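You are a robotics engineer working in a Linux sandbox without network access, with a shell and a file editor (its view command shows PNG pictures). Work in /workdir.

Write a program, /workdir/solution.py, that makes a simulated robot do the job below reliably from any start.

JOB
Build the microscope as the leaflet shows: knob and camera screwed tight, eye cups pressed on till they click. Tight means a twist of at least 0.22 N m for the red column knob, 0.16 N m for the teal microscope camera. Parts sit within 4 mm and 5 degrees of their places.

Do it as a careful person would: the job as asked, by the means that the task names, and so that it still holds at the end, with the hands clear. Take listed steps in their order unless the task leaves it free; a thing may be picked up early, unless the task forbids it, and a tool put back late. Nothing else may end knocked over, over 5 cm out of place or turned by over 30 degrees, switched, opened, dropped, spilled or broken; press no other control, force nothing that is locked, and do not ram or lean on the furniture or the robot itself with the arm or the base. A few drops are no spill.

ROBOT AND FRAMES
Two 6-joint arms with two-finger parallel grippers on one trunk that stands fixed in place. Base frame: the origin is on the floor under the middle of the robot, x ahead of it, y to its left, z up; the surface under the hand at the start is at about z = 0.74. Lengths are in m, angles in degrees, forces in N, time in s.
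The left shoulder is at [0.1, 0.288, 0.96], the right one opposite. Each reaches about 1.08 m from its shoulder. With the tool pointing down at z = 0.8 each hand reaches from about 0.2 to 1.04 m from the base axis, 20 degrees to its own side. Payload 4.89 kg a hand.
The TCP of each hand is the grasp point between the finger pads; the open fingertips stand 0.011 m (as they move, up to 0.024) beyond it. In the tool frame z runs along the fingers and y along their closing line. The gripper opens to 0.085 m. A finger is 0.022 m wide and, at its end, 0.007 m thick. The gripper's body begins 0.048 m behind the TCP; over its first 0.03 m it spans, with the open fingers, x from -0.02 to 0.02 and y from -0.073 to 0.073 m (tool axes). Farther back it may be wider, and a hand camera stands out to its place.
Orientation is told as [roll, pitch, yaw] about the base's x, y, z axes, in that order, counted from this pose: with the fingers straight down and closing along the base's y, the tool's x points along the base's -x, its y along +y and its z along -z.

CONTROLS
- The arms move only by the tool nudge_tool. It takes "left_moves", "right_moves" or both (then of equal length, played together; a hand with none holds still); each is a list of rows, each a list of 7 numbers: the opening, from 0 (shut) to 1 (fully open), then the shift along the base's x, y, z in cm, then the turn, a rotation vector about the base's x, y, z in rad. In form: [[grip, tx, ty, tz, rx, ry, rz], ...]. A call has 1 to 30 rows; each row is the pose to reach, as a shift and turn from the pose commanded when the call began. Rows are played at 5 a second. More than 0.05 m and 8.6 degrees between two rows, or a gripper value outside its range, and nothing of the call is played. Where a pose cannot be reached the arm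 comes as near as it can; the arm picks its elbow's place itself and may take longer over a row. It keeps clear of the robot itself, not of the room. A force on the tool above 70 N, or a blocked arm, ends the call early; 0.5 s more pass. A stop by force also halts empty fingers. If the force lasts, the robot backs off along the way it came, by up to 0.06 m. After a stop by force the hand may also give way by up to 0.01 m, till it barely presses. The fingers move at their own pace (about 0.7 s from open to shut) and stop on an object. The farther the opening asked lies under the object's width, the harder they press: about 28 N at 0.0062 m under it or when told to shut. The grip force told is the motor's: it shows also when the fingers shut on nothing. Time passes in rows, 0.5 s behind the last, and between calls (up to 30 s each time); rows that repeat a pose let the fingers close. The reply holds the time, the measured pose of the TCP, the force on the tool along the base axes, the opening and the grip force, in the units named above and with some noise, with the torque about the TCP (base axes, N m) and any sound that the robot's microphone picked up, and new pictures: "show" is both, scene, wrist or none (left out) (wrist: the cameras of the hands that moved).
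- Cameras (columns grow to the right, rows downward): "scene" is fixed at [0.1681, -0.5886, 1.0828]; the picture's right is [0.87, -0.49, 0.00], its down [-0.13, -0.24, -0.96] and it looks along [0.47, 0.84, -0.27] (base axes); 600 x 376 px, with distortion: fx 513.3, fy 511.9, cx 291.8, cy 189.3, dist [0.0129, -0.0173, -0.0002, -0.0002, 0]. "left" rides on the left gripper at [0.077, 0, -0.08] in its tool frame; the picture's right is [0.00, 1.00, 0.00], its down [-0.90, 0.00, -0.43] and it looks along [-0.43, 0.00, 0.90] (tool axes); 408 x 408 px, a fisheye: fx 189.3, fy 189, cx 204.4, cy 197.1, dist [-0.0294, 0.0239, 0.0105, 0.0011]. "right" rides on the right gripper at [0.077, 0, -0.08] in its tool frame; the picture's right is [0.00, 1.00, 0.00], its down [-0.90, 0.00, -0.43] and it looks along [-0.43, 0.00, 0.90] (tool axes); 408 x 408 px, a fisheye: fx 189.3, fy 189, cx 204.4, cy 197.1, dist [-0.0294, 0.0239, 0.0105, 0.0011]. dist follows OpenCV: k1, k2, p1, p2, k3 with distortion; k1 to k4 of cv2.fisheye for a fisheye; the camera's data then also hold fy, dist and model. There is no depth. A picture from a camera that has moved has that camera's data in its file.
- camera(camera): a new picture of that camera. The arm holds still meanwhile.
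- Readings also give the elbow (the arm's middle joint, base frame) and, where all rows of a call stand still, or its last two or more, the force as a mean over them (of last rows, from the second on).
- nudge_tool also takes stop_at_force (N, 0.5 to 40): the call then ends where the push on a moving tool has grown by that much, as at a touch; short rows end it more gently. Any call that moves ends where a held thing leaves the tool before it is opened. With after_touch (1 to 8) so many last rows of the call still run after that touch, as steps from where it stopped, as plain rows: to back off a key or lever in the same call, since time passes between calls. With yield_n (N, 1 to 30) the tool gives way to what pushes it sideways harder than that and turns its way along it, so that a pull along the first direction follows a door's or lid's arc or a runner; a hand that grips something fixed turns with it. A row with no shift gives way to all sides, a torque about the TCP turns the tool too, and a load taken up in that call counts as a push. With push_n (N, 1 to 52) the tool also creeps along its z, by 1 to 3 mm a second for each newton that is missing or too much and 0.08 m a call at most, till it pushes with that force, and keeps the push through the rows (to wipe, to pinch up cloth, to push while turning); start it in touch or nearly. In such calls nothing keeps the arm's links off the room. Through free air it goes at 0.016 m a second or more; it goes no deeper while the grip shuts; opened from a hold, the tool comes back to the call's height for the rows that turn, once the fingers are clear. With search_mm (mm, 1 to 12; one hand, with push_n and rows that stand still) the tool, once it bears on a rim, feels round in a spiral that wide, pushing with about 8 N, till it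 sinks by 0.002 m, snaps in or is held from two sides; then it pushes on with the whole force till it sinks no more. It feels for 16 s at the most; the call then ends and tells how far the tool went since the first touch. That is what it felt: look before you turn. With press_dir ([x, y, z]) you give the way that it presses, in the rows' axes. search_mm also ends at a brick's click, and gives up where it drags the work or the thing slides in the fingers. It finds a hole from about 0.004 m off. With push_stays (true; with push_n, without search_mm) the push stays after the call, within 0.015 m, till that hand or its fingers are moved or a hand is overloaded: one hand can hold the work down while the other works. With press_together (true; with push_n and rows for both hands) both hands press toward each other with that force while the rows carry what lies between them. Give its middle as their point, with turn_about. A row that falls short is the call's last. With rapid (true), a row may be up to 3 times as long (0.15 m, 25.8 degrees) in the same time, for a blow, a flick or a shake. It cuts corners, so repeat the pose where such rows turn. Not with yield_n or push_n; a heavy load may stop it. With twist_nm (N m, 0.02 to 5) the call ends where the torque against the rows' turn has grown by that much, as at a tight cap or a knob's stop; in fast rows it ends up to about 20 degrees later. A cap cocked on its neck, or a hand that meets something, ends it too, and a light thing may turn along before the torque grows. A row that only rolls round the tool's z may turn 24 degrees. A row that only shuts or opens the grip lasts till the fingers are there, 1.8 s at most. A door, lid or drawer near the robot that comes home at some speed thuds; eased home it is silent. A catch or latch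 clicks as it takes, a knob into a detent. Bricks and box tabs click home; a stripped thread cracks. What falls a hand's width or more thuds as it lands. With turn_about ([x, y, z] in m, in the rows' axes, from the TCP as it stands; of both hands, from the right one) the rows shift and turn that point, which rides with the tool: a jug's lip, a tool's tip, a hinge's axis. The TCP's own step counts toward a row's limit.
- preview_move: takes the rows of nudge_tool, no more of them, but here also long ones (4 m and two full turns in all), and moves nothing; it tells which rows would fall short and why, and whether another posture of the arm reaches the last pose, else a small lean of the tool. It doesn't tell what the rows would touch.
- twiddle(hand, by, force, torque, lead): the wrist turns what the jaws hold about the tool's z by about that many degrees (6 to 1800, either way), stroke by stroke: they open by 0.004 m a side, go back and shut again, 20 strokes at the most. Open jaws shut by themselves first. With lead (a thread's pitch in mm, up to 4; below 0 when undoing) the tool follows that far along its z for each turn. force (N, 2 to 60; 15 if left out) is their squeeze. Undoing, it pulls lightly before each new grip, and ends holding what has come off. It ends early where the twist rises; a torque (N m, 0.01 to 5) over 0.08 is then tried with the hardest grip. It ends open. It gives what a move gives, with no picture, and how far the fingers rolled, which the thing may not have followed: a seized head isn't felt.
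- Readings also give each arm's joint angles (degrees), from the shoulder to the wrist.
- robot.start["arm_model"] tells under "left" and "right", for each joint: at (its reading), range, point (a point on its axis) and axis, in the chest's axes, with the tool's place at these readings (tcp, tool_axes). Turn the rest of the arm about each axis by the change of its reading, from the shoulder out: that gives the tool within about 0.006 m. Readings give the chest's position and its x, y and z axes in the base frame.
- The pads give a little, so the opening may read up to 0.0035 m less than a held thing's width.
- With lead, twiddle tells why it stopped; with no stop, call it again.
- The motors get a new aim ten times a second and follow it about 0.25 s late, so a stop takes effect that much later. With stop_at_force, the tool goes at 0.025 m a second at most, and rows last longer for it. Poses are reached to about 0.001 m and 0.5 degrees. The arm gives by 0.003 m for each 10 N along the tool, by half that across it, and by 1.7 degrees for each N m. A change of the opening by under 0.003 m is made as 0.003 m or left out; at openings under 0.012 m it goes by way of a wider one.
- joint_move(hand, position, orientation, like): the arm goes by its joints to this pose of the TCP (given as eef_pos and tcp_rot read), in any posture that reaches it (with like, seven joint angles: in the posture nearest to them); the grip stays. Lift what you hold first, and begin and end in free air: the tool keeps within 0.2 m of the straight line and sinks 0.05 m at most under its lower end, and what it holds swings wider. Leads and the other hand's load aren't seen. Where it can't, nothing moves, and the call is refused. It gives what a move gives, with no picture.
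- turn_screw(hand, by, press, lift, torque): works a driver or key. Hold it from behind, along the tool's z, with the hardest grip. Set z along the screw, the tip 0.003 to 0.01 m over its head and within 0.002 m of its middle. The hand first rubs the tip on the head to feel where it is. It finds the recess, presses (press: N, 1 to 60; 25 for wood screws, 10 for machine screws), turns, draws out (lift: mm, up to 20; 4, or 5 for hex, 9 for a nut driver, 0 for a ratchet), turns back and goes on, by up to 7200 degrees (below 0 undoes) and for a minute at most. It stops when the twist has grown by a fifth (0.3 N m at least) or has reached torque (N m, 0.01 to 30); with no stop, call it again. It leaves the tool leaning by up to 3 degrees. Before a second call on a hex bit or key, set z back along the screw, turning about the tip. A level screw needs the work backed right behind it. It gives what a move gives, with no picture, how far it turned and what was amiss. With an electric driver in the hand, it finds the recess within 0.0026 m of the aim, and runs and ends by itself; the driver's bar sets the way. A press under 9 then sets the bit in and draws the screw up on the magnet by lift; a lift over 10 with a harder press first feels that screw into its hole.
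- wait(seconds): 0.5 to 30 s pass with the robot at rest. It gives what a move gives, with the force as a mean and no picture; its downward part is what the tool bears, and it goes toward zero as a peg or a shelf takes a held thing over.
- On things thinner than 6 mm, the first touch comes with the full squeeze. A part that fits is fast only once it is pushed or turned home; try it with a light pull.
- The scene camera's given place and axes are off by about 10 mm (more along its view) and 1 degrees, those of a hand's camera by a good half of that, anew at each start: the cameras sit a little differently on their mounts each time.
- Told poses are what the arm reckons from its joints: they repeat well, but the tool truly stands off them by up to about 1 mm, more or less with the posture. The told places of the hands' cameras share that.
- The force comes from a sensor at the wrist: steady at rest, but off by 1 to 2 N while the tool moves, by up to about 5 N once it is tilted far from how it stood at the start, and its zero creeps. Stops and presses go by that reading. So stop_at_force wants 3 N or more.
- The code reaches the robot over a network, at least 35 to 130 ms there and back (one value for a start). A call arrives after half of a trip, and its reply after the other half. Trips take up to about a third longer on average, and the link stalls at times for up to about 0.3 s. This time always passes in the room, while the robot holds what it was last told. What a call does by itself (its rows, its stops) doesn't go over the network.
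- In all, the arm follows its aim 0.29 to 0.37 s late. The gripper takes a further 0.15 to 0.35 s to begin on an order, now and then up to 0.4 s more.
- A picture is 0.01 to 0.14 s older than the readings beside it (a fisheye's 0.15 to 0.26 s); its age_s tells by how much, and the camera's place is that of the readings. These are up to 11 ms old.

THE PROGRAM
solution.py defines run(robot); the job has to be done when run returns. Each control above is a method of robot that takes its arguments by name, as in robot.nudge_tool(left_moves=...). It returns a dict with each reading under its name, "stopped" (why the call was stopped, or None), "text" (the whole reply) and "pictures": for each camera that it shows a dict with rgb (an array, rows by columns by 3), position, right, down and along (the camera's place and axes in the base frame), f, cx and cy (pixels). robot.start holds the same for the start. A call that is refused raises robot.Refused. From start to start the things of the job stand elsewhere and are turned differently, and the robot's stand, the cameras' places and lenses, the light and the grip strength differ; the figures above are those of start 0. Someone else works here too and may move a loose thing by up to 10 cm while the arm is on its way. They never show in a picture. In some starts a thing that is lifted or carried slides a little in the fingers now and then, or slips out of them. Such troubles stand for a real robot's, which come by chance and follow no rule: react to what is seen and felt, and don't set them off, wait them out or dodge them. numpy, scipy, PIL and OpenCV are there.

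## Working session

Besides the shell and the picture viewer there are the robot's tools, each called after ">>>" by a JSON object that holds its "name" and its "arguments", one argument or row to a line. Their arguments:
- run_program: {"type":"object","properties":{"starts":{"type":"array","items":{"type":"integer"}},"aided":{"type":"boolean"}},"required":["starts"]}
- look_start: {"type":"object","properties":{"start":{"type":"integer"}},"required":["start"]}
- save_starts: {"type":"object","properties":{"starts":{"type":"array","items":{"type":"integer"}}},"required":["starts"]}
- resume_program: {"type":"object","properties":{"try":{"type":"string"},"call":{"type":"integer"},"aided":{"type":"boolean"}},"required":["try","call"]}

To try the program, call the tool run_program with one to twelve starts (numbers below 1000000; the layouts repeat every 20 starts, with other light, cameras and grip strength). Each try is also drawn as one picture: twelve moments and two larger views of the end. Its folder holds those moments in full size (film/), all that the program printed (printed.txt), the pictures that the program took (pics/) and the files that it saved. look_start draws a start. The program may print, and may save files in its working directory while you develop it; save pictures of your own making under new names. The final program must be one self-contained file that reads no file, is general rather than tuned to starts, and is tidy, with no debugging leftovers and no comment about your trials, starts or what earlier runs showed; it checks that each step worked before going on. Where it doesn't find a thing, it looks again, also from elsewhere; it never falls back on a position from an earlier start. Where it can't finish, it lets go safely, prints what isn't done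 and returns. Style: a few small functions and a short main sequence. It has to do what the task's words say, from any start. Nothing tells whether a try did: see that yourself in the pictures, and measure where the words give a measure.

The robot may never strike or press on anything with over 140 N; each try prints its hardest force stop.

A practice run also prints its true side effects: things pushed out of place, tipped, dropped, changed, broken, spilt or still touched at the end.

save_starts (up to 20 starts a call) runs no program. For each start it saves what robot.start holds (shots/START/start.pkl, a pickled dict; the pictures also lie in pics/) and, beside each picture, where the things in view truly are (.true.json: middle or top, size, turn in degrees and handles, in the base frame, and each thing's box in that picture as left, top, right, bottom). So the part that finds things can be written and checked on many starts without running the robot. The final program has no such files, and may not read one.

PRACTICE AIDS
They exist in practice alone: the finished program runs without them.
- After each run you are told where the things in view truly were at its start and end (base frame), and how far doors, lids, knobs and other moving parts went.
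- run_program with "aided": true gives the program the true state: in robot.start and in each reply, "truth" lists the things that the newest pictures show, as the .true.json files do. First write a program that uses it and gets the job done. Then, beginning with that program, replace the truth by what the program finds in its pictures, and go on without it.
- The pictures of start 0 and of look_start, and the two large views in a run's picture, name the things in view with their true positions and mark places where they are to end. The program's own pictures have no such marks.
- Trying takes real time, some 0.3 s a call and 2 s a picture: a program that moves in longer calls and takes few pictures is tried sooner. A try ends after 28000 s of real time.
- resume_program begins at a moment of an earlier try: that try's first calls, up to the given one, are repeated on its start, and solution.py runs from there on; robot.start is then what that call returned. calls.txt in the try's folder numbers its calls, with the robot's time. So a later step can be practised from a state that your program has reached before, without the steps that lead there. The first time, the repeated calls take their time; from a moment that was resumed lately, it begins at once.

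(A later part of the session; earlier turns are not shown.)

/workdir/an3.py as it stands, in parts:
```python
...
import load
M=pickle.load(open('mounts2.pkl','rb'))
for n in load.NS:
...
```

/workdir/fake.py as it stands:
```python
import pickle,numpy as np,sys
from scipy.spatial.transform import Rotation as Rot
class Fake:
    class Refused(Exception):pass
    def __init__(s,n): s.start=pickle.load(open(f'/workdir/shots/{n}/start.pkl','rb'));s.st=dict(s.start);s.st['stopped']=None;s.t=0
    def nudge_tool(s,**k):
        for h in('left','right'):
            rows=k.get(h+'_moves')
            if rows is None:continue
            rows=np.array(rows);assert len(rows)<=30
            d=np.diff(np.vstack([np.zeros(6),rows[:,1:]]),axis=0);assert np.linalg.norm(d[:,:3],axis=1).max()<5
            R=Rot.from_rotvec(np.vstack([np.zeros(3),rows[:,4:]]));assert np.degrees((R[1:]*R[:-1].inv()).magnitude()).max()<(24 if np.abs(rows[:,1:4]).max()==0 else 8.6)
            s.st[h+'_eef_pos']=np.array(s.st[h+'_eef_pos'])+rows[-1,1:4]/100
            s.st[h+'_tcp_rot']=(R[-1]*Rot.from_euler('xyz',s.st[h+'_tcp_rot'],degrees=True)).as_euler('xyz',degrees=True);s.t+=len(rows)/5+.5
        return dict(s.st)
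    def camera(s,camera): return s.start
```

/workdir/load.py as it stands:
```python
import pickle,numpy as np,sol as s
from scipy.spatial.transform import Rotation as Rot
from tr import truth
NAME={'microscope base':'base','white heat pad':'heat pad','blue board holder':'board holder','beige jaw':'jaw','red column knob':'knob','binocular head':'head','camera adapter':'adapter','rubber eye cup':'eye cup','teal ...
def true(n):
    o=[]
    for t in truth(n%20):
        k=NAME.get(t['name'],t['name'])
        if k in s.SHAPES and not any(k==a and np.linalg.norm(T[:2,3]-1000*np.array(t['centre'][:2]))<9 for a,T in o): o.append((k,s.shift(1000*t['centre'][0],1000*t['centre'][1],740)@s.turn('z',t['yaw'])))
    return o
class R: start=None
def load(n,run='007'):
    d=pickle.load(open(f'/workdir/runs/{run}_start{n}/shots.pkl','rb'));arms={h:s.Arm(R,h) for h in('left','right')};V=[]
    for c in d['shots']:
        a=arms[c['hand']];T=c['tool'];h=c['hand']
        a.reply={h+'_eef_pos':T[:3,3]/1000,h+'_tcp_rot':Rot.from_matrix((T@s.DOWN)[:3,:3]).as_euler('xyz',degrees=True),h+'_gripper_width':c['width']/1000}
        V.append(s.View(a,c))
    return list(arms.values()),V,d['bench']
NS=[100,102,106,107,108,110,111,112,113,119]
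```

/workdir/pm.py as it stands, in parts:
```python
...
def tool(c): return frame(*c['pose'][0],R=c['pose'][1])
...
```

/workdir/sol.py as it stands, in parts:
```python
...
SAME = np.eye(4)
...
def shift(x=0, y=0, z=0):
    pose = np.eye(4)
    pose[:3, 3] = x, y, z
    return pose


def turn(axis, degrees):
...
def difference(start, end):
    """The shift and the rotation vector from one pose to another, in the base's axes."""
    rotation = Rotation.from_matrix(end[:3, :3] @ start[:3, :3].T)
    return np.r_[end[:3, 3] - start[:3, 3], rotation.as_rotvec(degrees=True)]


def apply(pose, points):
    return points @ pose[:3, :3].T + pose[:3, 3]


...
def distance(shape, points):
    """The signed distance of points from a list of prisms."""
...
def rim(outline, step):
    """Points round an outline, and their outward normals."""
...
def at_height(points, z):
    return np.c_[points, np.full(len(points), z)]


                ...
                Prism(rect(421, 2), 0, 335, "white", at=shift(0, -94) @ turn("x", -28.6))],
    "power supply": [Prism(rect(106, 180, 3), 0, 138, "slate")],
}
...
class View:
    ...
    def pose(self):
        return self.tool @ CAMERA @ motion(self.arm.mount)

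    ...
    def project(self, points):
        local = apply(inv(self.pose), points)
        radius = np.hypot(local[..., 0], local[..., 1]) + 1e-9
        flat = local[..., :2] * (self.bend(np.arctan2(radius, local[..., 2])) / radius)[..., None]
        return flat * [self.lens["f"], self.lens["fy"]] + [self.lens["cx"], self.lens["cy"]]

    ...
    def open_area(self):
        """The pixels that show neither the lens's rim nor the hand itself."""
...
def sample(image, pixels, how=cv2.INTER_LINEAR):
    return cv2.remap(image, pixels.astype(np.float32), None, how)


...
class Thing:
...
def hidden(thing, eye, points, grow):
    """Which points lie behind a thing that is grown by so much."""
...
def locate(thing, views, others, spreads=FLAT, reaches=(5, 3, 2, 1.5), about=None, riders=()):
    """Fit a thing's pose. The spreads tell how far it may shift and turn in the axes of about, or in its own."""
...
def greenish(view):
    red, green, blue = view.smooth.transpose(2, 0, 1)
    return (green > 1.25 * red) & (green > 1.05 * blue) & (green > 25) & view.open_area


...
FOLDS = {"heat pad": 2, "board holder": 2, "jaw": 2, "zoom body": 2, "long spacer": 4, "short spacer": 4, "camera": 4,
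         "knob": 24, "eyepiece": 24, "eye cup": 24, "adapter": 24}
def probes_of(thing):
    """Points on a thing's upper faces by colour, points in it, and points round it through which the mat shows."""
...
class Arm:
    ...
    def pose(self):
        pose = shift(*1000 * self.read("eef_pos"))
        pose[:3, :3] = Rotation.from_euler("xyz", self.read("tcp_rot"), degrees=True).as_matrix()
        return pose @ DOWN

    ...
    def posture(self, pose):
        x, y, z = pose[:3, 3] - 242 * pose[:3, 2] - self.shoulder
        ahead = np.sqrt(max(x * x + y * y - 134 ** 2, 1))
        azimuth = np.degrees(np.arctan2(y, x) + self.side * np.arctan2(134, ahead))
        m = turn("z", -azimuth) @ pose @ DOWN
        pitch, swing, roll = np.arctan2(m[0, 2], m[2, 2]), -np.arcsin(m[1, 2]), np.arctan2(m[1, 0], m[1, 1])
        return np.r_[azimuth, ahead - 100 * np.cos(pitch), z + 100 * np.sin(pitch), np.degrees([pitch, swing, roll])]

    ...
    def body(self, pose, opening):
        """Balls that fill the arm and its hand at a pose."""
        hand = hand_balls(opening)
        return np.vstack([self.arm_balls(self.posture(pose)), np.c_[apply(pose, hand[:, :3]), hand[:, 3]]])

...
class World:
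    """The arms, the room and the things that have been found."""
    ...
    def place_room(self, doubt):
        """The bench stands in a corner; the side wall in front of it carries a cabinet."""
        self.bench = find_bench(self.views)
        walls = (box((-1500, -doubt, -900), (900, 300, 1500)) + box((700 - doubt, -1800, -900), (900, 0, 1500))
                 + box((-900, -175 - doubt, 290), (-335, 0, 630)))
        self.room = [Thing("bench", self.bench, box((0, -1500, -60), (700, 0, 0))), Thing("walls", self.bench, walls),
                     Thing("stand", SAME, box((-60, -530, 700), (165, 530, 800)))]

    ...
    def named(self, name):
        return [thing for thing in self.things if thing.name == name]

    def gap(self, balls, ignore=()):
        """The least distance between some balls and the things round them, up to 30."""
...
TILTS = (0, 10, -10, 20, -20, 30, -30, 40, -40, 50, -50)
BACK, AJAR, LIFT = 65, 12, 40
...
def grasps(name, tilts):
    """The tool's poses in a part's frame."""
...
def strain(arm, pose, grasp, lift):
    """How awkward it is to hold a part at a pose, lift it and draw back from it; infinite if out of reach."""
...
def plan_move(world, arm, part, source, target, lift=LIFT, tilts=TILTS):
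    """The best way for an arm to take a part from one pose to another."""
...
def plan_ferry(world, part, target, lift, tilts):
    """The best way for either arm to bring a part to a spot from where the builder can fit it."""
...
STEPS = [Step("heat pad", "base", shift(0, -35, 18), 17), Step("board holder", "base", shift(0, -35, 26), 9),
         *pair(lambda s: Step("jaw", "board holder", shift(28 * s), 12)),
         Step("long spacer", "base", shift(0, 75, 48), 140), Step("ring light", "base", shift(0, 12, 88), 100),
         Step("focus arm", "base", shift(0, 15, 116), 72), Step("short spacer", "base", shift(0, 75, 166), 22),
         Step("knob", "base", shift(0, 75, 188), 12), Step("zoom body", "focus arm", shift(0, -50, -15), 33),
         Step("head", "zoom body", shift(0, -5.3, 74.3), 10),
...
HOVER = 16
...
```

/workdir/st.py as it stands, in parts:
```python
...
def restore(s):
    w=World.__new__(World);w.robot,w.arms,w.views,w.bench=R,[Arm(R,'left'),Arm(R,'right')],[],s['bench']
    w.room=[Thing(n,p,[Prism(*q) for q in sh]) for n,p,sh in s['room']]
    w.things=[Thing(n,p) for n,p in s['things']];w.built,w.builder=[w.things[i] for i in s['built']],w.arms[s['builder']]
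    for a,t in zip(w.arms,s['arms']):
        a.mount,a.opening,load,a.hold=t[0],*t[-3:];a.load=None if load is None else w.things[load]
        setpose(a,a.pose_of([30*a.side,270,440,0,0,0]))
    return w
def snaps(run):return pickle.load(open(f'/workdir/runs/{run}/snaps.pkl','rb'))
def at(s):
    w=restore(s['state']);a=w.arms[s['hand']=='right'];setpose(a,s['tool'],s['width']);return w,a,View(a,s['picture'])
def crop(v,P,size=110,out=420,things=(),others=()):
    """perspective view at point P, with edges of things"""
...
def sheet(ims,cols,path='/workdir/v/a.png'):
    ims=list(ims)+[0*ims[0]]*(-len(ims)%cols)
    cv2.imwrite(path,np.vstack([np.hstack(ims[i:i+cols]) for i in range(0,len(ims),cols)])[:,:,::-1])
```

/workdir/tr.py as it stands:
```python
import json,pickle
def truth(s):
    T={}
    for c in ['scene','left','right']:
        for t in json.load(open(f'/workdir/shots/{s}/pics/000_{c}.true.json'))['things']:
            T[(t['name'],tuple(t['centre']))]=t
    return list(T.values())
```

>>> {"name": "resume_program", "arguments": {
  "try": "012_start111",
  "call": 114,
  "aided": true
}}

```text
start 111: the program ran to its end; ended at 350 s after 53 calls; force stops 0; side effects: ms camera is still touched; picture: runs/013_start111/film.png
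truly, at the start (base frame, m): microscope base middle [0.557, 0.348, 0.84], turned -92.0 degrees; white heat pad middle [0.723, 0.191, 0.744], turned -87.0 degrees; blue board holder middle [0.442, 0.546, 0.746], turned 97.0 degrees; beige jaw middle [0.425, 0.719, 0.752], turned -43.0 degrees; beige jaw middle [0.389, 0.434, 0.752], turned -168.0 degrees; long spacer middle [0.476, 0.163, 0.76], turned -153.0 degrees; ring light middle [0.571, 0.668, 0.754], turned 88.0 degrees; focus arm middle [0.578, 0.559, 0.765], turned -100.0 degrees; short spacer middle [0.388, 0.137, 0.751], turned 3.0 degrees; zoom body middle [0.613, 0.181, 0.782], turned -89.0 degrees; binocular head middle [0.788, 0.004, 0.77], turned -35.0 degrees; eyepiece middle [0.641, 0.081, 0.764], turned -30.0 degrees; eyepiece middle [0.534, 0.18, 0.764], turned -173.0 degrees; camera adapter middle [0.417, -0.012, 0.761], turned -86.0 degrees; red column knob middle [0.524, 0.007, 0.748], turned -174.0 degrees; rubber eye cup middle [0.377, 0.23, 0.747], turned -116.0 degrees
truly, at the end (base frame, m): microscope base middle [0.557, 0.348, 0.84], turned -92.0 degrees; white heat pad middle [0.723, 0.191, 0.744], turned -87.0 degrees; beige jaw middle [0.425, 0.719, 0.752], turned -43.0 degrees; beige jaw middle [0.389, 0.434, 0.752], turned -168.0 degrees; long spacer middle [0.476, 0.163, 0.76], turned -153.0 degrees; short spacer middle [0.388, 0.137, 0.751], turned 3.0 degrees; zoom body middle [0.613, 0.181, 0.782], turned -89.0 degrees; binocular head middle [0.789, 0.003, 0.77], turned -39.0 degrees; eyepiece middle [0.641, 0.081, 0.764], turned -30.0 degrees; eyepiece middle [0.534, 0.181, 0.764], turned -173.0 degrees; camera adapter middle [0.805, 0.022, 0.793], turned 71.0 degrees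; red column knob middle [0.524, 0.007, 0.748], turned -174.0 degrees; rubber eye cup middle [0.534, 0.181, 0.79], turned -97.0 degrees; rubber eye cup middle [0.502, -0.088, 0.747], turned 174.0 degrees; teal microscope camera middle [0.805, 0.022, 0.829], turned -134.0 degrees; bench supply middle [0.745, -0.163, 0.81], turned -90.0 degrees
calls 167 cpu 2
```

```bash
cd /workdir && cut -c1-260 runs/013_start111/log.txt
```

```text
 116  276.6 {'ar head': (770.0, -38.0), 'adapter': (794.0, -63.0)}
 119  282.7 stroke 0.83 -160.19 [1.20 -0.70 3.60 -0.23 -0.08 0.04]  {'ar head': (770.0, -38.0), 'adapter': (794.0, -113.0)}
 122  290.2 regrip 110.13 37.90 [0.40 0.00 -0.80 -0.02 0.05 0.02]
 125  295.5 stroke 1.33 -160.36 [1.10 -0.80 3.30 0.05 -0.01 0.04]  {'ar head': (770.0, -38.0), 'adapter': (794.0, 13.0)}
 128  302.4 regrip 109.69 37.90 [0.90 0.30 0.50 0.00 0.08 0.00]
 131  307.7 stroke 1.13 -159.95 [1.70 -0.60 2.80 -0.03 -0.02 0.03]  {'ar head': (770.0, -39.0), 'adapter': (794.0, 105.0)}
 134  314.9 regrip 110.27 37.90 [-0.40 -0.80 -0.40 0.10 -0.07 0.00]
 137  320.1 stroke 1.52 -160.02 [-0.40 -1.40 2.10 0.04 0.17 0.02]  {'ar head': (770.0, -39.0), 'adapter': (794.0, -165.0)}
 140  327.1 regrip 110.06 37.90 [-0.10 -1.30 0.00 0.06 0.04 0.01]
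 143  329.4 pushed 10 1.83 94.82 [-2.80 1.00 11.60 0.08 0.24 0.08] 37.90  {'ar head': (770.0, -39.0), 'adapter': (793.0, -179.0)}
 146  331.9 pushed 10 1.83 79.95 [-2.10 0.20 9.60 0.09 0.21 0.06] 37.90  {'ar head': (770.0, -39.0), 'adapter': (793.0, 167.0)}
 149  334.4 pushed 20 1.73 65.18 [-1.90 -0.80 20.20 0.14 0.32 0.13] 37.90  {'ar head': (770.0, -39.0), 'adapter': (793.0, 155.0)}
 152  337.0 pushed 20 1.73 50.31 [-1.30 -0.80 20.70 0.17 0.40 0.14] 37.90  {'ar head': (770.0, -39.0), 'adapter': (793.0, 141.0)}
 155  339.5 pushed 20 1.73 35.16 [-1.70 -0.70 20.00 0.13 0.34 0.13] 37.90  {'ar head': (770.0, -39.0), 'adapter': (793.0, 127.0)}
 158  342.1 pushed 27 1.52 20.29 [-3.00 2.20 27.50 0.10 0.01 0.18] 37.90  {'ar head': (770.0, -39.0), 'adapter': (793.0, 115.0)}
 161  344.6 pushed 27 1.52 5.52 [-3.60 1.50 27.50 -0.15 0.24 0.19] 37.90  {'ar head': (770.0, -39.0), 'adapter': (793.0, 101.0)}
 164  347.1 pushed 27 1.42 -9.94 [-3.10 0.90 26.10 -0.09 0.24 0.20] 37.90  {'ar head': (770.0, -39.0), 'adapter': (793.0, 86.0)}
 167  349.7 pushed 27 1.43 -24.68 [-3.20 0.70 26.20 -0.02 0.25 0.17] 37.90  {'ar head': (770.0, -39.0), 'adapter': (793.0, 71.0)}
```

```bash
cd /workdir && for d in runs/009* runs/010* runs/012*; do echo $d $(grep gripped $d/log.txt | awk '{print $5}' | tr -d '[]' | head -8); done; python - <<'EOF'
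import pickle
s=pickle.load(open('/workdir/shots/0/start.pkl','rb'))
print([k for k in s]); print(s['text'][:1500] if 'text' in s else '')
EOF
```

```text
runs/009_start100
runs/009_start101
runs/009_start103
runs/009_start111
runs/010_start100 42.40 43.20 42.60
runs/010_start101 41.80 42.10 42.90
runs/010_start111 43.50 43.20 43.40 43.60 44.50 43.60 43.70 43.40
runs/012_start101 41.50
runs/012_start111 42.50 43.90 44.00 43.80
['stopped', 'text', 'time', 'left_eef_pos', 'left_tcp_rot', 'left_ft_force', 'left_torque', 'left_gripper_width', 'left_grip_force', 'left_joint angles', 'left_elbow', 'right_eef_pos', 'right_tcp_rot', 'right_ft_force', 'right_torque', 'right_gripper_width', 'right_grip_force', 'right_joint angles', 'right_elbow', 'chest position', 'chest axes', 'pictures', 'arm_model']
time: 0.0
left_eef_pos: [0.5554, 0.4291, 1.0565]
left_tcp_rot: [0.0, -0.1, 0.0]
left_ft_force: [0.0, 0.0, 0.0]
left_torque: [0.0, 0.0, 0.0]
left_gripper_width: 0.0851
left_grip_force: 0.1
left_joint angles: [-16.8, -0.8, 0.0, 103.5, 102.8, 90.0, -16.8]
left_elbow: [0.0569, 0.4119, 1.3852]
right_eef_pos: [0.5591, -0.0436, 1.0287]
right_tcp_rot: [0.0, 0.0, -0.1]
right_ft_force: [0.0, 0.0, 0.0]
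right_torque: [0.0, 0.0, 0.0]
right_gripper_width: 0.0851
right_grip_force: 0.1
right_joint angles: [24.7, 17.8, 0.0, 86.1, 103.9, 90.0, 24.8]
right_elbow: [0.1748, -0.3592, 1.3651]
chest position: [-0.0001, 0.0001, 0.9602]
chest axes: [[1.0, -0.0002, 0.0], [0.0002, 1.0, 0.0], [0.0, 0.0, 1.0]]
```

```bash
cd /workdir && export OMP_NUM_THREADS=1 OPENBLAS_NUM_THREADS=1 && cat > mkworlds.py <<'EOF'
"""cache of offline worlds per layout -> worlds.pkl"""
from load import *
from sol import *
import fake,glob,st
LEAF={10:(543,-460,-92),11:(516,-400,-89),12:(549,-502,-88),13:(540,-406,-91),19:(528,-358,-81),0:(534,-478,-88),2:(555,-508,-91),6:(555,-424,-91),7:(546,-448,-91),8:(540,-421,-93)}
def state(w):
    T=w.things
    return dict(bench=w.bench,room=[(t.name,t.pose,[tuple(p) for p in t.shape]) for t in w.room],things=[(t.name,t.pose) for t in T],built=[T.index(t) for t in w.built],builder=w.arms.index(w.builder),arms=[(a.mount,85,None,SAME) for a in w.arms])
out={}
for n in range(20):
    F=[f for f in glob.glob('runs/*/state_*.pkl') if int(f.split('start')[1].split('/')[0])%20==n and int(f.split('state_')[1][:-4])<45 and int(f[5:8])>=9]
    if F:
        f=max(F,key=lambda f:(f[5:8],-int(f.split('state_')[1][:-4])));s=pickle.load(open(f,'rb'))
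        if len(s['built'])==1 and s['things'][s['built'][0]][0]=='base':out[n]=s;print(n,f);continue
        F=[g for g in F if g[5:8]!=f[5:8]];f=max(F,key=lambda f:(f[5:8],-int(f.split('state_')[1][:-4])));out[n]=pickle.load(open(f,'rb'));print(n,f);continue
    w=World(fake.Fake(n))
    if n+100 in NS:
        arms,V,B=load(n+100);M=pickle.load(open('mounts2.pkl','rb'))
        for a in arms:a.mount=M[n+100,a.name][0]
        w.views=V
    w.place_room(0);x,y,a=LEAF.get(n,(550,-430,-90))
    w.things=[Thing('leaflet',w.bench@shift(x,y)@turn('z',a)),Thing('power supply',w.bench@shift(398,-956)@turn('z',-90))]+[Thing(k,P) for k,P in true(n)]
    w.built=w.named('base');w.builder=min(w.arms,key=lambda a:norm(a.shoulder-w.built[0].pose[:3,3]));out[n]=state(w);print(n,len(w.things))
pickle.dump(out,open('worlds.pkl','wb'))
EOF
python mkworlds.py; cat > t_plan.py <<'EOF'
import st,pickle,time,sys
from sol import *
W=pickle.load(open('worlds.pkl','rb'))
def tilt(g):return int(round(np.degrees(np.arctan2(g.tool[2,0],-g.tool[2,2]))))
def host_of(w,step):
    hosts=[t for t in w.built if t.name==step.host];return hosts[sum(t.name==step.part for t in w.built)%len(hosts)]
if __name__=='__main__':
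  for n in map(int,sys.argv[1:]):
    w=st.restore(W[n]);out=[];t=time.time()
    for step in STEPS:
        k=step.part;T=host_of(w,step).pose@step.seat
        c=[p for p in w.named(k) if p not in w.built]
        if not c:
            p=Thing(k,T);w.things.append(p);w.built.append(p);out.append(k[:5]+' ?');continue
        p=c[0];tl=(0,) if k in('knob','camera','eye cup') else TILTS;d=step.depth
        pl=plan_move(w,w.builder,p,p.pose,T,d+HOVER,tl);o=k[:5]
        if pl.arm:o+=f' {pl.cost:.1f}/{tilt(pl.grasp)}/{pl.grasp.width:.0f}'
        if pl.cost>6:
            f=plan_ferry(w,p,T,d+HOVER,tl);o+=f' F{f.arm.name[0]}{f.cost:.1f}/{tilt(f.grasp)}' if f.arm else ' ####'
        if pl.cost>2.5:out.append(o)
        p.pose=T;w.built.append(p)
    print(n,w.builder.name,difference(SAME,w.built[0].pose)[[0,1,5]].round(),' | '.join(out),round(time.time()-t),flush=True)
EOF
(timeout 560 python t_plan.py 0 1 2 3 4 5 6 7 8 9 > /tmp/a.txt 2>&1 &  timeout 560 python t_plan.py 10 11 12 13 14 15 16 17 18 19 > /tmp/b.txt 2>&1; wait); cat /tmp/a.txt /tmp/b.txt
```

```text
0 runs/010_start100/state_34.pkl
1 runs/010_start101/state_35.pkl
2 18
3 18
4 18
5 18
6 18
7 18
8 18
9 18
10 18
11 runs/010_start111/state_35.pkl
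12 18
13 18
14 18
15 18
16 18
17 18
18 18
19 18
0 left [675. 244. -90.] heat  3.5/10/50 | jaw 4.9/40/40 | long  5.4/-40/36 | ring  3.3/-30/28 | head 2.9/10/56 3
1 left [653. 302. -85.] long  5.3/-40/36 2
2 left [719. 249. -95.] jaw 2.9/-20/16 | long  5.0/-40/36 | ring  Fl2.5/10 | knob Fr0.2/0 | head 5.6/30/56 | eye c ? | camer ? 76
3 left [647. 293. -85.] long  5.0/-40/36 | head 5.2/-20/30 | eye c ? | camer ? 1
4 left [591. 344. -94.] long  5.1/-40/36 | eye c ? | camer ? 2
5 left [563. 285. -93.] long  5.2/-40/36 | ring  Fl2.1/0 | eye c Fr0.0/0 | eye c ? | camer ? 32
6 left [708. 337. -92.] long  4.9/-40/36 | ring  Fl2.6/10 | eye c ? | camer ? 44
7 left [806. 380. -88.] long  5.1/-40/36 | ring  Fl3.5/-10 | head Fl10.8/-50 | eye c ? | camer ? 47
8 left [724. 234. -87.] board #### | long  4.9/-40/36 | ring  4.3/-30/28 | knob Fr0.2/0 | head Fr7.6/-30 | eye c ? | camer ? 13
9 left [575. 242. -90.] long  5.0/-40/36 | eye c Fr0.0/0 | eye c ? | camer ? 23
10 left [666. 335. -94.] long  5.1/-40/36 | ring  9.4/30/40 Fl15.5/-30 | head 2.8/10/56 | eye c ? | camer ? 32
11 left [557. 348. -92.] long  5.1/-40/36 3
12 right [ 794. -388.   45.] jaw 2.5/-10/16 | long  5.0/-40/36 | ring  Fr12.6/-20 | eye c #### | eye c ? | camer ? 39
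13 left [449. 257.  93.] long  5.9/50/36 | ring  Fl2.3/0 | eye c ? | camer ? 14
14 left [575. 292. -90.] long  4.9/-40/36 | ring  #### | focus Fl0.7/0 | eye c ? | camer ? 7
15 left [727. 281. -93.] jaw 3.0/-20/40 | long  5.0/-40/36 | head 6.3/-30/30 Fr3.8/-20 | eye c ? | camer ? 16
16 left [757. 297. -95.] heat  3.8/10/50 | jaw 2.5/-20/16 | long  6.5/-40/36 Fl5.7/0 | head 6.0/-30/30 Fr6.3/-10 | eye c ? | camer ? 28
17 left [729. 251. -93.] board #### | jaw 3.2/-20/40 | long  4.9/-40/36 | head 6.1/30/56 Fr1.9/-10 | eye c Fr0.0/0 | eye c ? | camer ? 14
18 left [484. 399. -92.] long  5.0/-40/36 | ring  2.8/-20/28 | eye c #### | eye c ? | camer ? 82
19 left [766. 245. -94.] heat  #### | long  5.1/-40/36 | eye c Fr1.8/0 | eye c ? | camer ? 18
```

```bash
cd /workdir && export OMP_NUM_THREADS=1 OPENBLAS_NUM_THREADS=1 && cat > top.py <<'EOF'
import st,pickle,sys
from sol import *
W=pickle.load(open('worlds.pkl','rb'))
def top(w,title='',k=.55):
    im=np.full((int(760*k),int(1150*k),3),255,np.uint8);B=inv(w.bench)
    px=lambda P:(np.c_[(100-apply(B,P)[:,1])*k,(680-apply(B,P)[:,0])*k]).astype(np.int32)
    cv2.polylines(im,[px(apply(w.bench,np.array([[0,0,0],[700,0,0],[700,-1500,0],[0,-1500,0.]])))],True,(0,160,0))
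    for a,c in zip(w.arms,((255,0,0),(0,0,255))):
        for r in (600,700,800):
            t=np.linspace(-1.6,1.6,100);cv2.polylines(im,[px(a.shoulder+np.c_[np.cos(t),np.sin(t),0*t]*np.hypot(r+100,134))],False,c)
    for t in w.things:
        for p in t.shape:
            P=apply(t.pose@p.at,np.vstack([at_height(rim(p.outline,3)[0],z) for z in(p.bottom,p.top)]));cv2.polylines(im,[cv2.convexHull(px(P))],True,(0,0,0))
        cv2.putText(im,t.name[:4],tuple(px(t.pose[None,:3,3])[0]+[-12,-10]),0,.4,(200,0,200))
    cv2.putText(im,title,(5,25),0,.8,(0,0,0),2);return im
if __name__=='__main__':st.sheet([top(st.restore(W[int(n)]),n) for n in sys.argv[1:]],2)
EOF
python top.py 8 17 10 14 19 12 18 7
```

```text
(no output)
```

View /workdir/v/a.png

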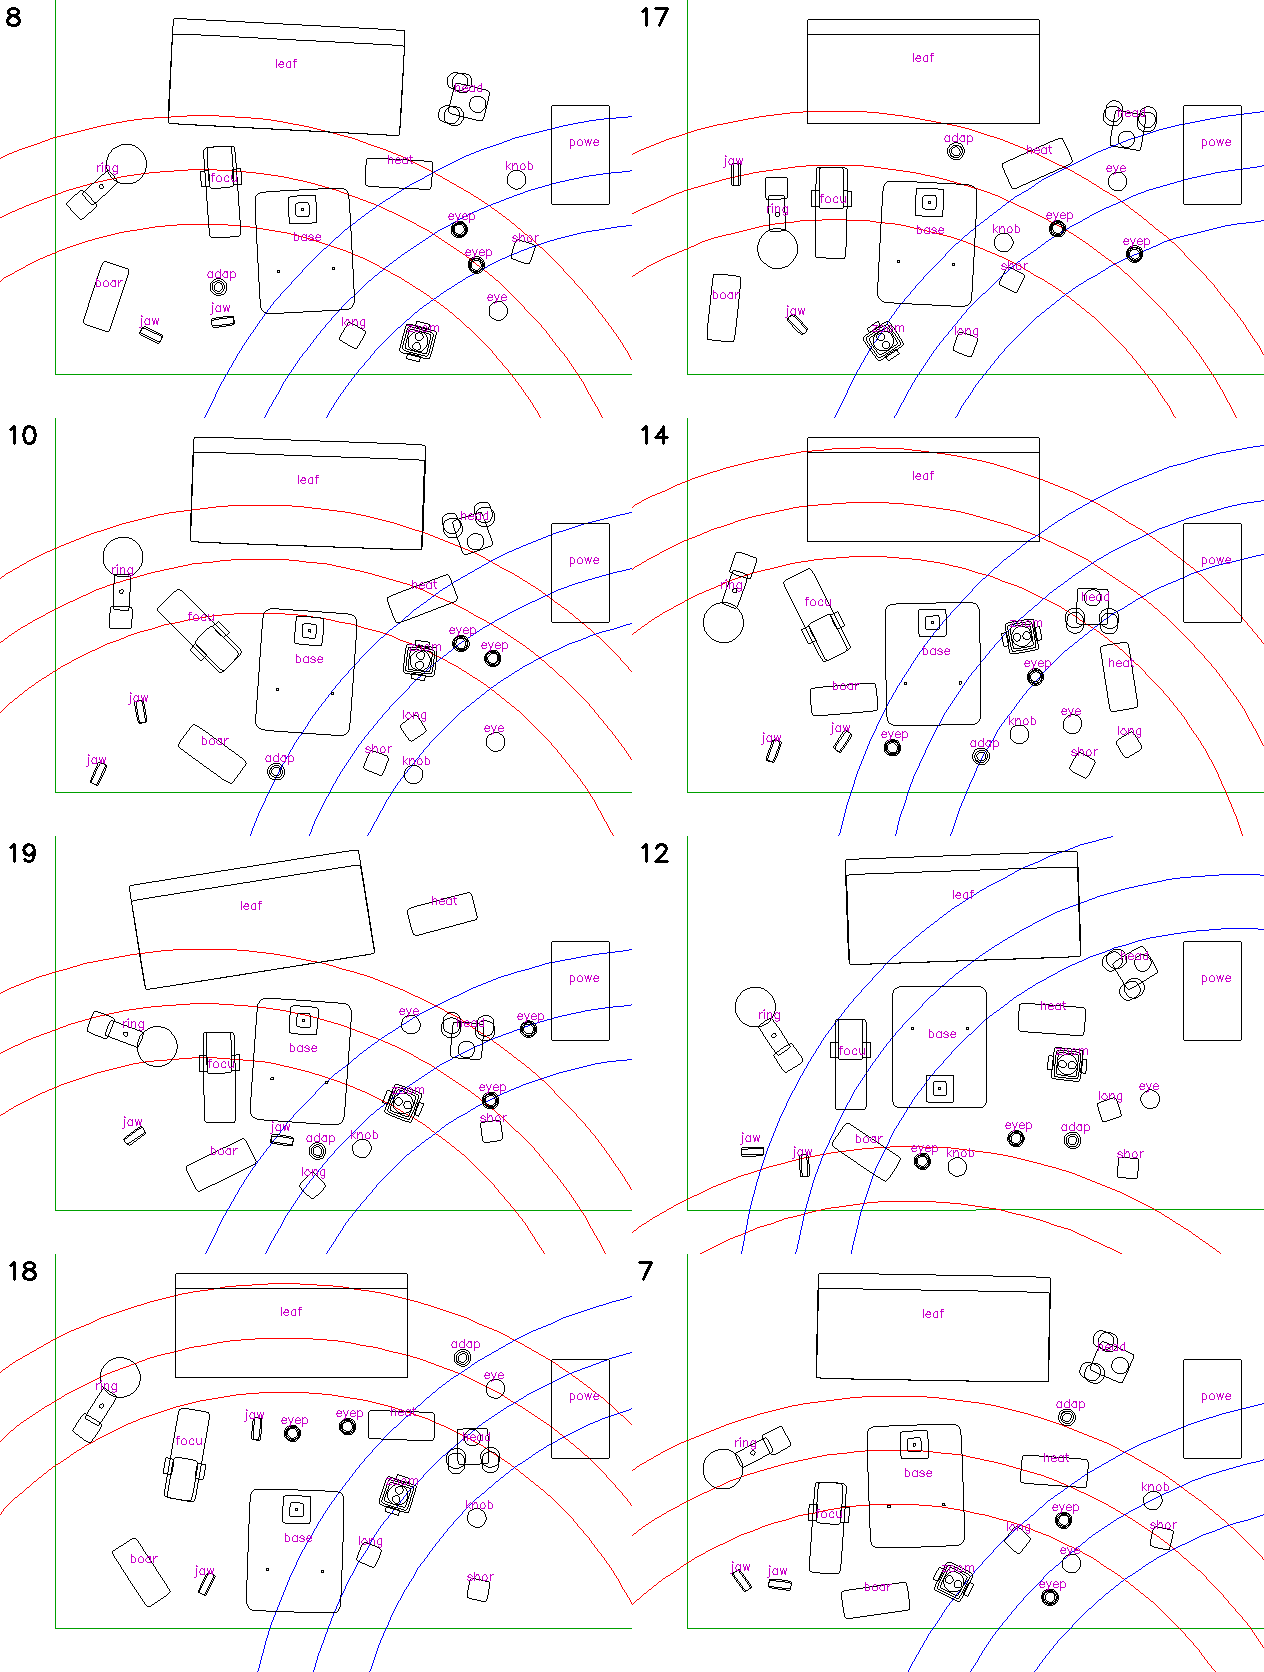

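```bash
cd /workdir && export OMP_NUM_THREADS=1 OPENBLAS_NUM_THREADS=1 && cat > t_why.py <<'EOF'
import st,pickle,sys
from sol import *
from t_plan import W,tilt
def why(w,arm,p,g,pose):
    tool=pose@g.tool;P=arm.posture(tool)
    if strain(arm,pose,g,LIFT)==np.inf:return f'reach {np.hypot(*P[1:3]):.0f} {P.round()}'
    o=[]
    for nm,T in(('at',tool),('back',tool@shift(z=-BACK)),('lift',shift(z=LIFT)@tool)):
        b=arm.body(T,min(85,g.width+AJAR));d=[(distance(t.shape,apply(inv(t.pose),b[:,:3]))-b[:,3],t.name) for t in w.room+w.things if t is not p]
        dd,n=min(d,key=lambda x:x[0].min());o.append(f'{nm} {n} {dd.min():.0f} ball{dd.argmin()}')
    return ' '.join(o)+f' {P.round()}'
for n,name,arms in((8,'board holder',[0]),(17,'board holder',[0]),(14,'ring light',[0]),(10,'ring light',[0]),(19,'heat pad',[0,1])):
    w=st.restore(W[n]);p=w.named(name)[0];print('==',n,name,difference(SAME,p.pose).round(),difference(SAME,inv(w.bench)@p.pose).round())
    for a in arms:
      for g in list(grasps(name,(0,30,-30,50,-50)))[:5 if name!='ring light' else 0]+([g for g in grasps(name,(0,30,-30))][12:] if name=='ring light' else []):
        o=min((p.pose@turn('z',y) for y in range(0,360,360//FOLDS.get(name,1))),key=lambda q:abs(w.arms[a].posture(q@g.tool)[5]))
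        if abs(w.arms[a].posture(o@g.tool)[5])<100:print(a,tilt(g),g.tool[:3,3].round(),why(w,w.arms[a],p,g,o))
EOF
python t_why.py
```

```text
== 8 board holder [641. 595. 740.   0.   0. 162.] [141. -93.   0.   0.   0. 162.]
0 0 [ 0.  0. 23.] at walls -31 ball18 back walls -31 ball18 lift walls -31 ball18 [ 30. 492.  45.   0.  -0. -48.]
0 30 [ 8.  0. 26.] at walls -15 ball18 back walls -9 ball18 lift walls -15 ball18 [ 22. 612.  56.  24.  19. -36.]
0 -30 [-8.  0. 26.] at walls -42 ball18 back walls -42 ball18 lift walls -42 ball18 [ 40. 393. -14. -17. -25. -55.]
0 50 [12.  0. 24.] at walls -8 ball18 back walls 3 ball18 lift walls -8 ball18 [ 18. 693.  29.  44.  27. -25.]
0 -50 [-12.   0.  24.] at walls -46 ball18 back walls -39 ball18 lift walls -46 ball18 [ 48. 349. -84. -26. -44. -55.]
== 17 board holder [612. 621. 740.   0.   0. 174.] [120. -67.   0.   0.   0. 174.]
0 0 [ 0.  0. 23.] at walls -47 ball18 back walls -47 ball18 lift walls -47 ball18 [ 33. 472.  45.   0.  -0. -39.]
0 30 [ 8.  0. 26.] at walls -57 ball18 back walls -57 ball18 lift walls -57 ball18 [ 26. 603.  59.  26.  16. -29.]
0 -30 [-8.  0. 26.] at walls -35 ball18 back walls -32 ball8 lift walls -35 ball18 [ 43. 362. -20. -21. -22. -45.]
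0 50 [12.  0. 24.] at walls -65 ball18 back walls -63 ball18 lift walls -65 ball18 [ 24. 688.  31.  46.  22. -20.]
0 -50 [-12.   0.  24.] at walls -29 ball18 back walls -15 ball59 lift walls -29 ball18 [ 51. 314. -95. -33. -40. -44.]
== 14 ring light [ 700.  656.  740.   -0.   -0. -110.] [ 352.  -82.    0.   -0.   -0. -109.]
0 0 [ 0. 26. 25.] at walls -31 ball18 back walls -31 ball18 lift walls -31 ball18 [ 30. 589.  47.   0.  -0. -50.]
0 30 [ 0. 35. 28.] at walls -11 ball18 back walls -4 ball18 lift walls -11 ball18 [ 23. 704.  56.  23.  20. -39.]
0 -30 [-0. 17. 28.] at walls -49 ball18 back walls -51 ball18 lift walls -49 ball18 [ 39. 496. -11. -16. -25. -56.]
0 0 [ 0. 63. 31.] at walls -25 ball18 back walls -25 ball18 lift walls -25 ball18 [ 28. 619.  53.   0.  -0. -48.]
0 30 [ 0. 71. 33.] at walls -3 ball18 back walls 4 ball18 lift walls -3 ball18 [ 21. 736.  63.  24.  19. -37.]
0 -30 [-0. 55. 33.] at walls -45 ball18 back walls -48 ball18 lift walls -45 ball18 [ 36. 523.  -8. -18. -25. -52.]
== 10 ring light [828. 670. 740.   0.   0.  88.] [ 380. -122.    0.    0.    0.   88.]
0 0 [ 0. 26. 25.] at walls -6 ball18 back walls -6 ball18 lift walls -6 ball18 [ 29. 672.  47.   0.  -0. -31.]
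0 30 [-0. 17. 28.] reach 810 [ 24. 807.  63.  27.  13. -23.]
0 -30 [ 0. 35. 28.] at walls 1 ball18 back walls 5 ball18 lift walls 1 ball18 [ 34. 559. -25. -25. -17. -32.]
0 0 [ 0. 63. 31.] at walls -3 ball18 back walls -3 ball18 lift walls -3 ball18 [ 30. 637.  53.   0.  -0. -32.]
0 30 [-0. 55. 33.] reach 774 [ 25. 771.  68.  27.  13. -24.]
0 -30 [ 0. 71. 33.] at walls 5 ball18 back walls 10 ball18 lift walls 5 ball18 [ 36. 525. -19. -24. -18. -34.]
== 19 heat pad [1034.  -12.  740.    0.    0.  -75.] [ 538. -704.    0.    0.    0.  -75.]
0 0 [ 0.  0. 23.] reach 958 [-17. 957.  45.   0.  -0. -58.]
0 30 [ 8.  0. 25.] reach 1049 [ -22. 1048.   48.   19.   23.  -49.]
0 -30 [-8.  0. 25.] reach 884 [-10. 884.  -9. -14. -27. -61.]
0 50 [12.  0. 23.] reach 1112 [ -25. 1112.   20.   37.   36.  -38.]
0 -50 [-12.   0.  23.] reach 857 [ -7. 853. -81. -24. -45. -58.]
1 0 [ 0.  0. 23.] reach 949 [ 15. 947.  45.   0.  -0.  90.]
1 30 [ 8.  0. 25.] reach 973 [ 22. 973.  22.   4. -30.  81.]
1 -30 [-8.  0. 25.] reach 938 [  8. 938.  21.   4.  30.  98.]
1 50 [12.  0. 23.] reach 994 [ 26. 994. -19.  13. -49.  73.]
```

```bash
cd /workdir && export OMP_NUM_THREADS=1 OPENBLAS_NUM_THREADS=1 && cat > t_ver.py <<'EOF'
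import st,pickle,sys,time
from sol import *
def bare(view,thing,others):
    pr=PR.setdefault(thing.name,probes_of(thing));pts=apply(thing.pose,np.vstack([v for k,v in pr.items() if k not in('mat','metal')]));eye=view.pose[:3,3]
    px=view.project(pts)[None];seen=sample(view.open_area.astype(np.uint8),px,cv2.INTER_NEAREST)[0]>0
    for o in others:
        if o is not thing:seen[seen]=~hidden(o,eye,pts[seen],2)
    g=sample(greenish(view).astype(np.float32),px)[0]
    return seen.mean(),g[seen].mean() if seen.any() else 0
PR={};rng=np.random.default_rng(0);A=[];B=[]
for run in('010_start100','010_start101','010_start111','011_start111','012_start101','012_start111'):
    for s in st.snaps(run):
        if s['tag'] not in('pre','post','hover'):continue
        if len(s['state']['arms'][0])!=4 and 0:continue
        w,a,v=st.at(s)
        for t in w.things[2:]:
            if t in w.built or t is a.load or t.pose[2,3]>742:continue
            d=norm(t.pose[:3,3]-v.pose[:3,3])
            if d>450:continue
            seen,g=bare(v,t,w.things)
            if seen<.5:continue
            P=t.pose;sh=locate(t,[v],w.things,(2,2,0,0,0,3),(3,1.5));A.append((g,sh,d,t.name,run,s['n']))
            an=rng.uniform(0,6.3);r=rng.uniform(20,100);t.pose=shift(r*np.cos(an),r*np.sin(an))@P
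            seen,g=bare(v,t,w.things)
            if seen>.5 and w.gap(at_height(apply(t.pose,t.points),0),[t,w.room[0]])>3:B.append((g,locate(t,[v],w.things,(2,2,0,0,0,3),(3,1.5)),r,t.name))
            t.pose=P
print(len(A),len(B))
f=lambda L:[print(*[round(float(x),2) if not isinstance(x,str) else x for x in l]) for l in L]
f(sorted(A)[::-1][:12]);print();f(sorted(A,key=lambda a:a[1])[:12]);print();f(sorted(B)[:12]);print();f(sorted(B,key=lambda a:-a[1])[:8])
EOF
time python t_ver.py
```

```text
327 187
0.67 0.09 258.85 zoom body 012_start101 65.0
0.57 0.52 413.85 eye cup 011_start111 336.0
0.51 0.77 307.73 camera 010_start111 192.0
0.49 0.91 309.5 camera 011_start111 336.0
0.46 0.54 360.92 eye cup 010_start100 37.0
0.43 0.55 256.3 eye cup 010_start100 70.0
0.39 0.5 293.6 eye cup 010_start100 55.0
0.39 0.78 354.28 camera 010_start111 37.0
0.38 0.69 356.28 camera 010_start111 140.0
0.38 0.69 229.19 eye cup 010_start100 62.0
0.38 0.61 243.53 eye cup 010_start100 53.0
0.35 0.61 223.23 eye cup 010_start100 45.0

0.67 0.09 258.85 zoom body 012_start101 65.0
0.0 0.28 220.47 jaw 010_start101 54.0
0.03 0.39 265.57 eyepiece 010_start100 53.0
0.02 0.4 196.03 adapter 010_start101 78.0
0.03 0.43 239.03 eyepiece 010_start100 62.0
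0.0 0.45 286.79 eyepiece 012_start101 52.0
0.01 0.45 176.41 camera 010_start111 176.0
0.11 0.46 222.93 camera 011_start111 422.0
0.01 0.47 239.62 eyepiece 010_start111 121.0
0.03 0.48 263.7 eyepiece 010_start100 70.0
0.02 0.5 245.8 eyepiece 010_start100 45.0
0.39 0.5 293.6 eye cup 010_start100 55.0

0.0 0.07 99.1 adapter
0.0 0.08 40.76 adapter
0.0 0.1 26.12 zoom body
0.0 0.1 67.51 jaw
0.02 0.14 96.37 long spacer
0.06 0.23 30.15 focus arm
0.07 0.26 35.0 zoom body
0.08 0.08 35.29 eye cup
0.11 0.15 22.27 head
0.12 0.28 97.92 eyepiece
0.17 0.14 46.04 zoom body
0.2 0.08 24.16 head

0.98 0.38 38.07 camera
0.38 0.34 38.47 long spacer
0.34 0.31 33.08 eye cup
0.54 0.29 45.78 zoom body
0.12 0.28 97.92 eyepiece
0.07 0.26 35.0 zoom body
0.38 0.25 34.62 focus arm
0.06 0.23 30.15 focus arm
real	0m45.208s
user	0m43.883s
sys	0m1.140s
```

```bash
cd /workdir && grep -h found runs/010_start1*/log.txt | awk '{printf "%s ", $(NF-6)} END{print ""}'; export OMP_NUM_THREADS=1; python - <<'EOF'
import st
from sol import *
ims=[]
for run in('011_start111','012_start111'):
    for s in st.snaps(run):
        w,a,v=st.at(s)
        if s['tag']=='pre':
            c=w.named('camera')[0]
            if norm(c.pose[:2,3]-a.pose[:2,3])<15: ims.append(st.crop(v,apply(c.pose,np.array([0,0,38.])),70,420,[c]))
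        if s['tag']=='hover' and a.load and a.load.name=='camera': ims.append(st.crop(v,apply(a.load.pose,np.array([0,0,38.])),70,420,[a.load]))
st.sheet(ims,4)
EOF
```

```text
0.46 0.78 0.52 0.53 0.52 0.38 0.60 0.76 0.63 0.55 0.44 0.65 0.46 0.37 0.54 0.47 0.47 0.43 0.20 0.78 0.53 0.52 0.58 0.42 0.54 0.79 0.63 0.55 0.52 0.49 0.50 0.40 0.59 0.52 0.50 0.48 0.42 0.75 0.55 0.53 0.58 0.39 0.57 0.87 0.56 0.60 0.54 0.63 0.47 0.44 0.61 0.61 0.54 0.49 
```

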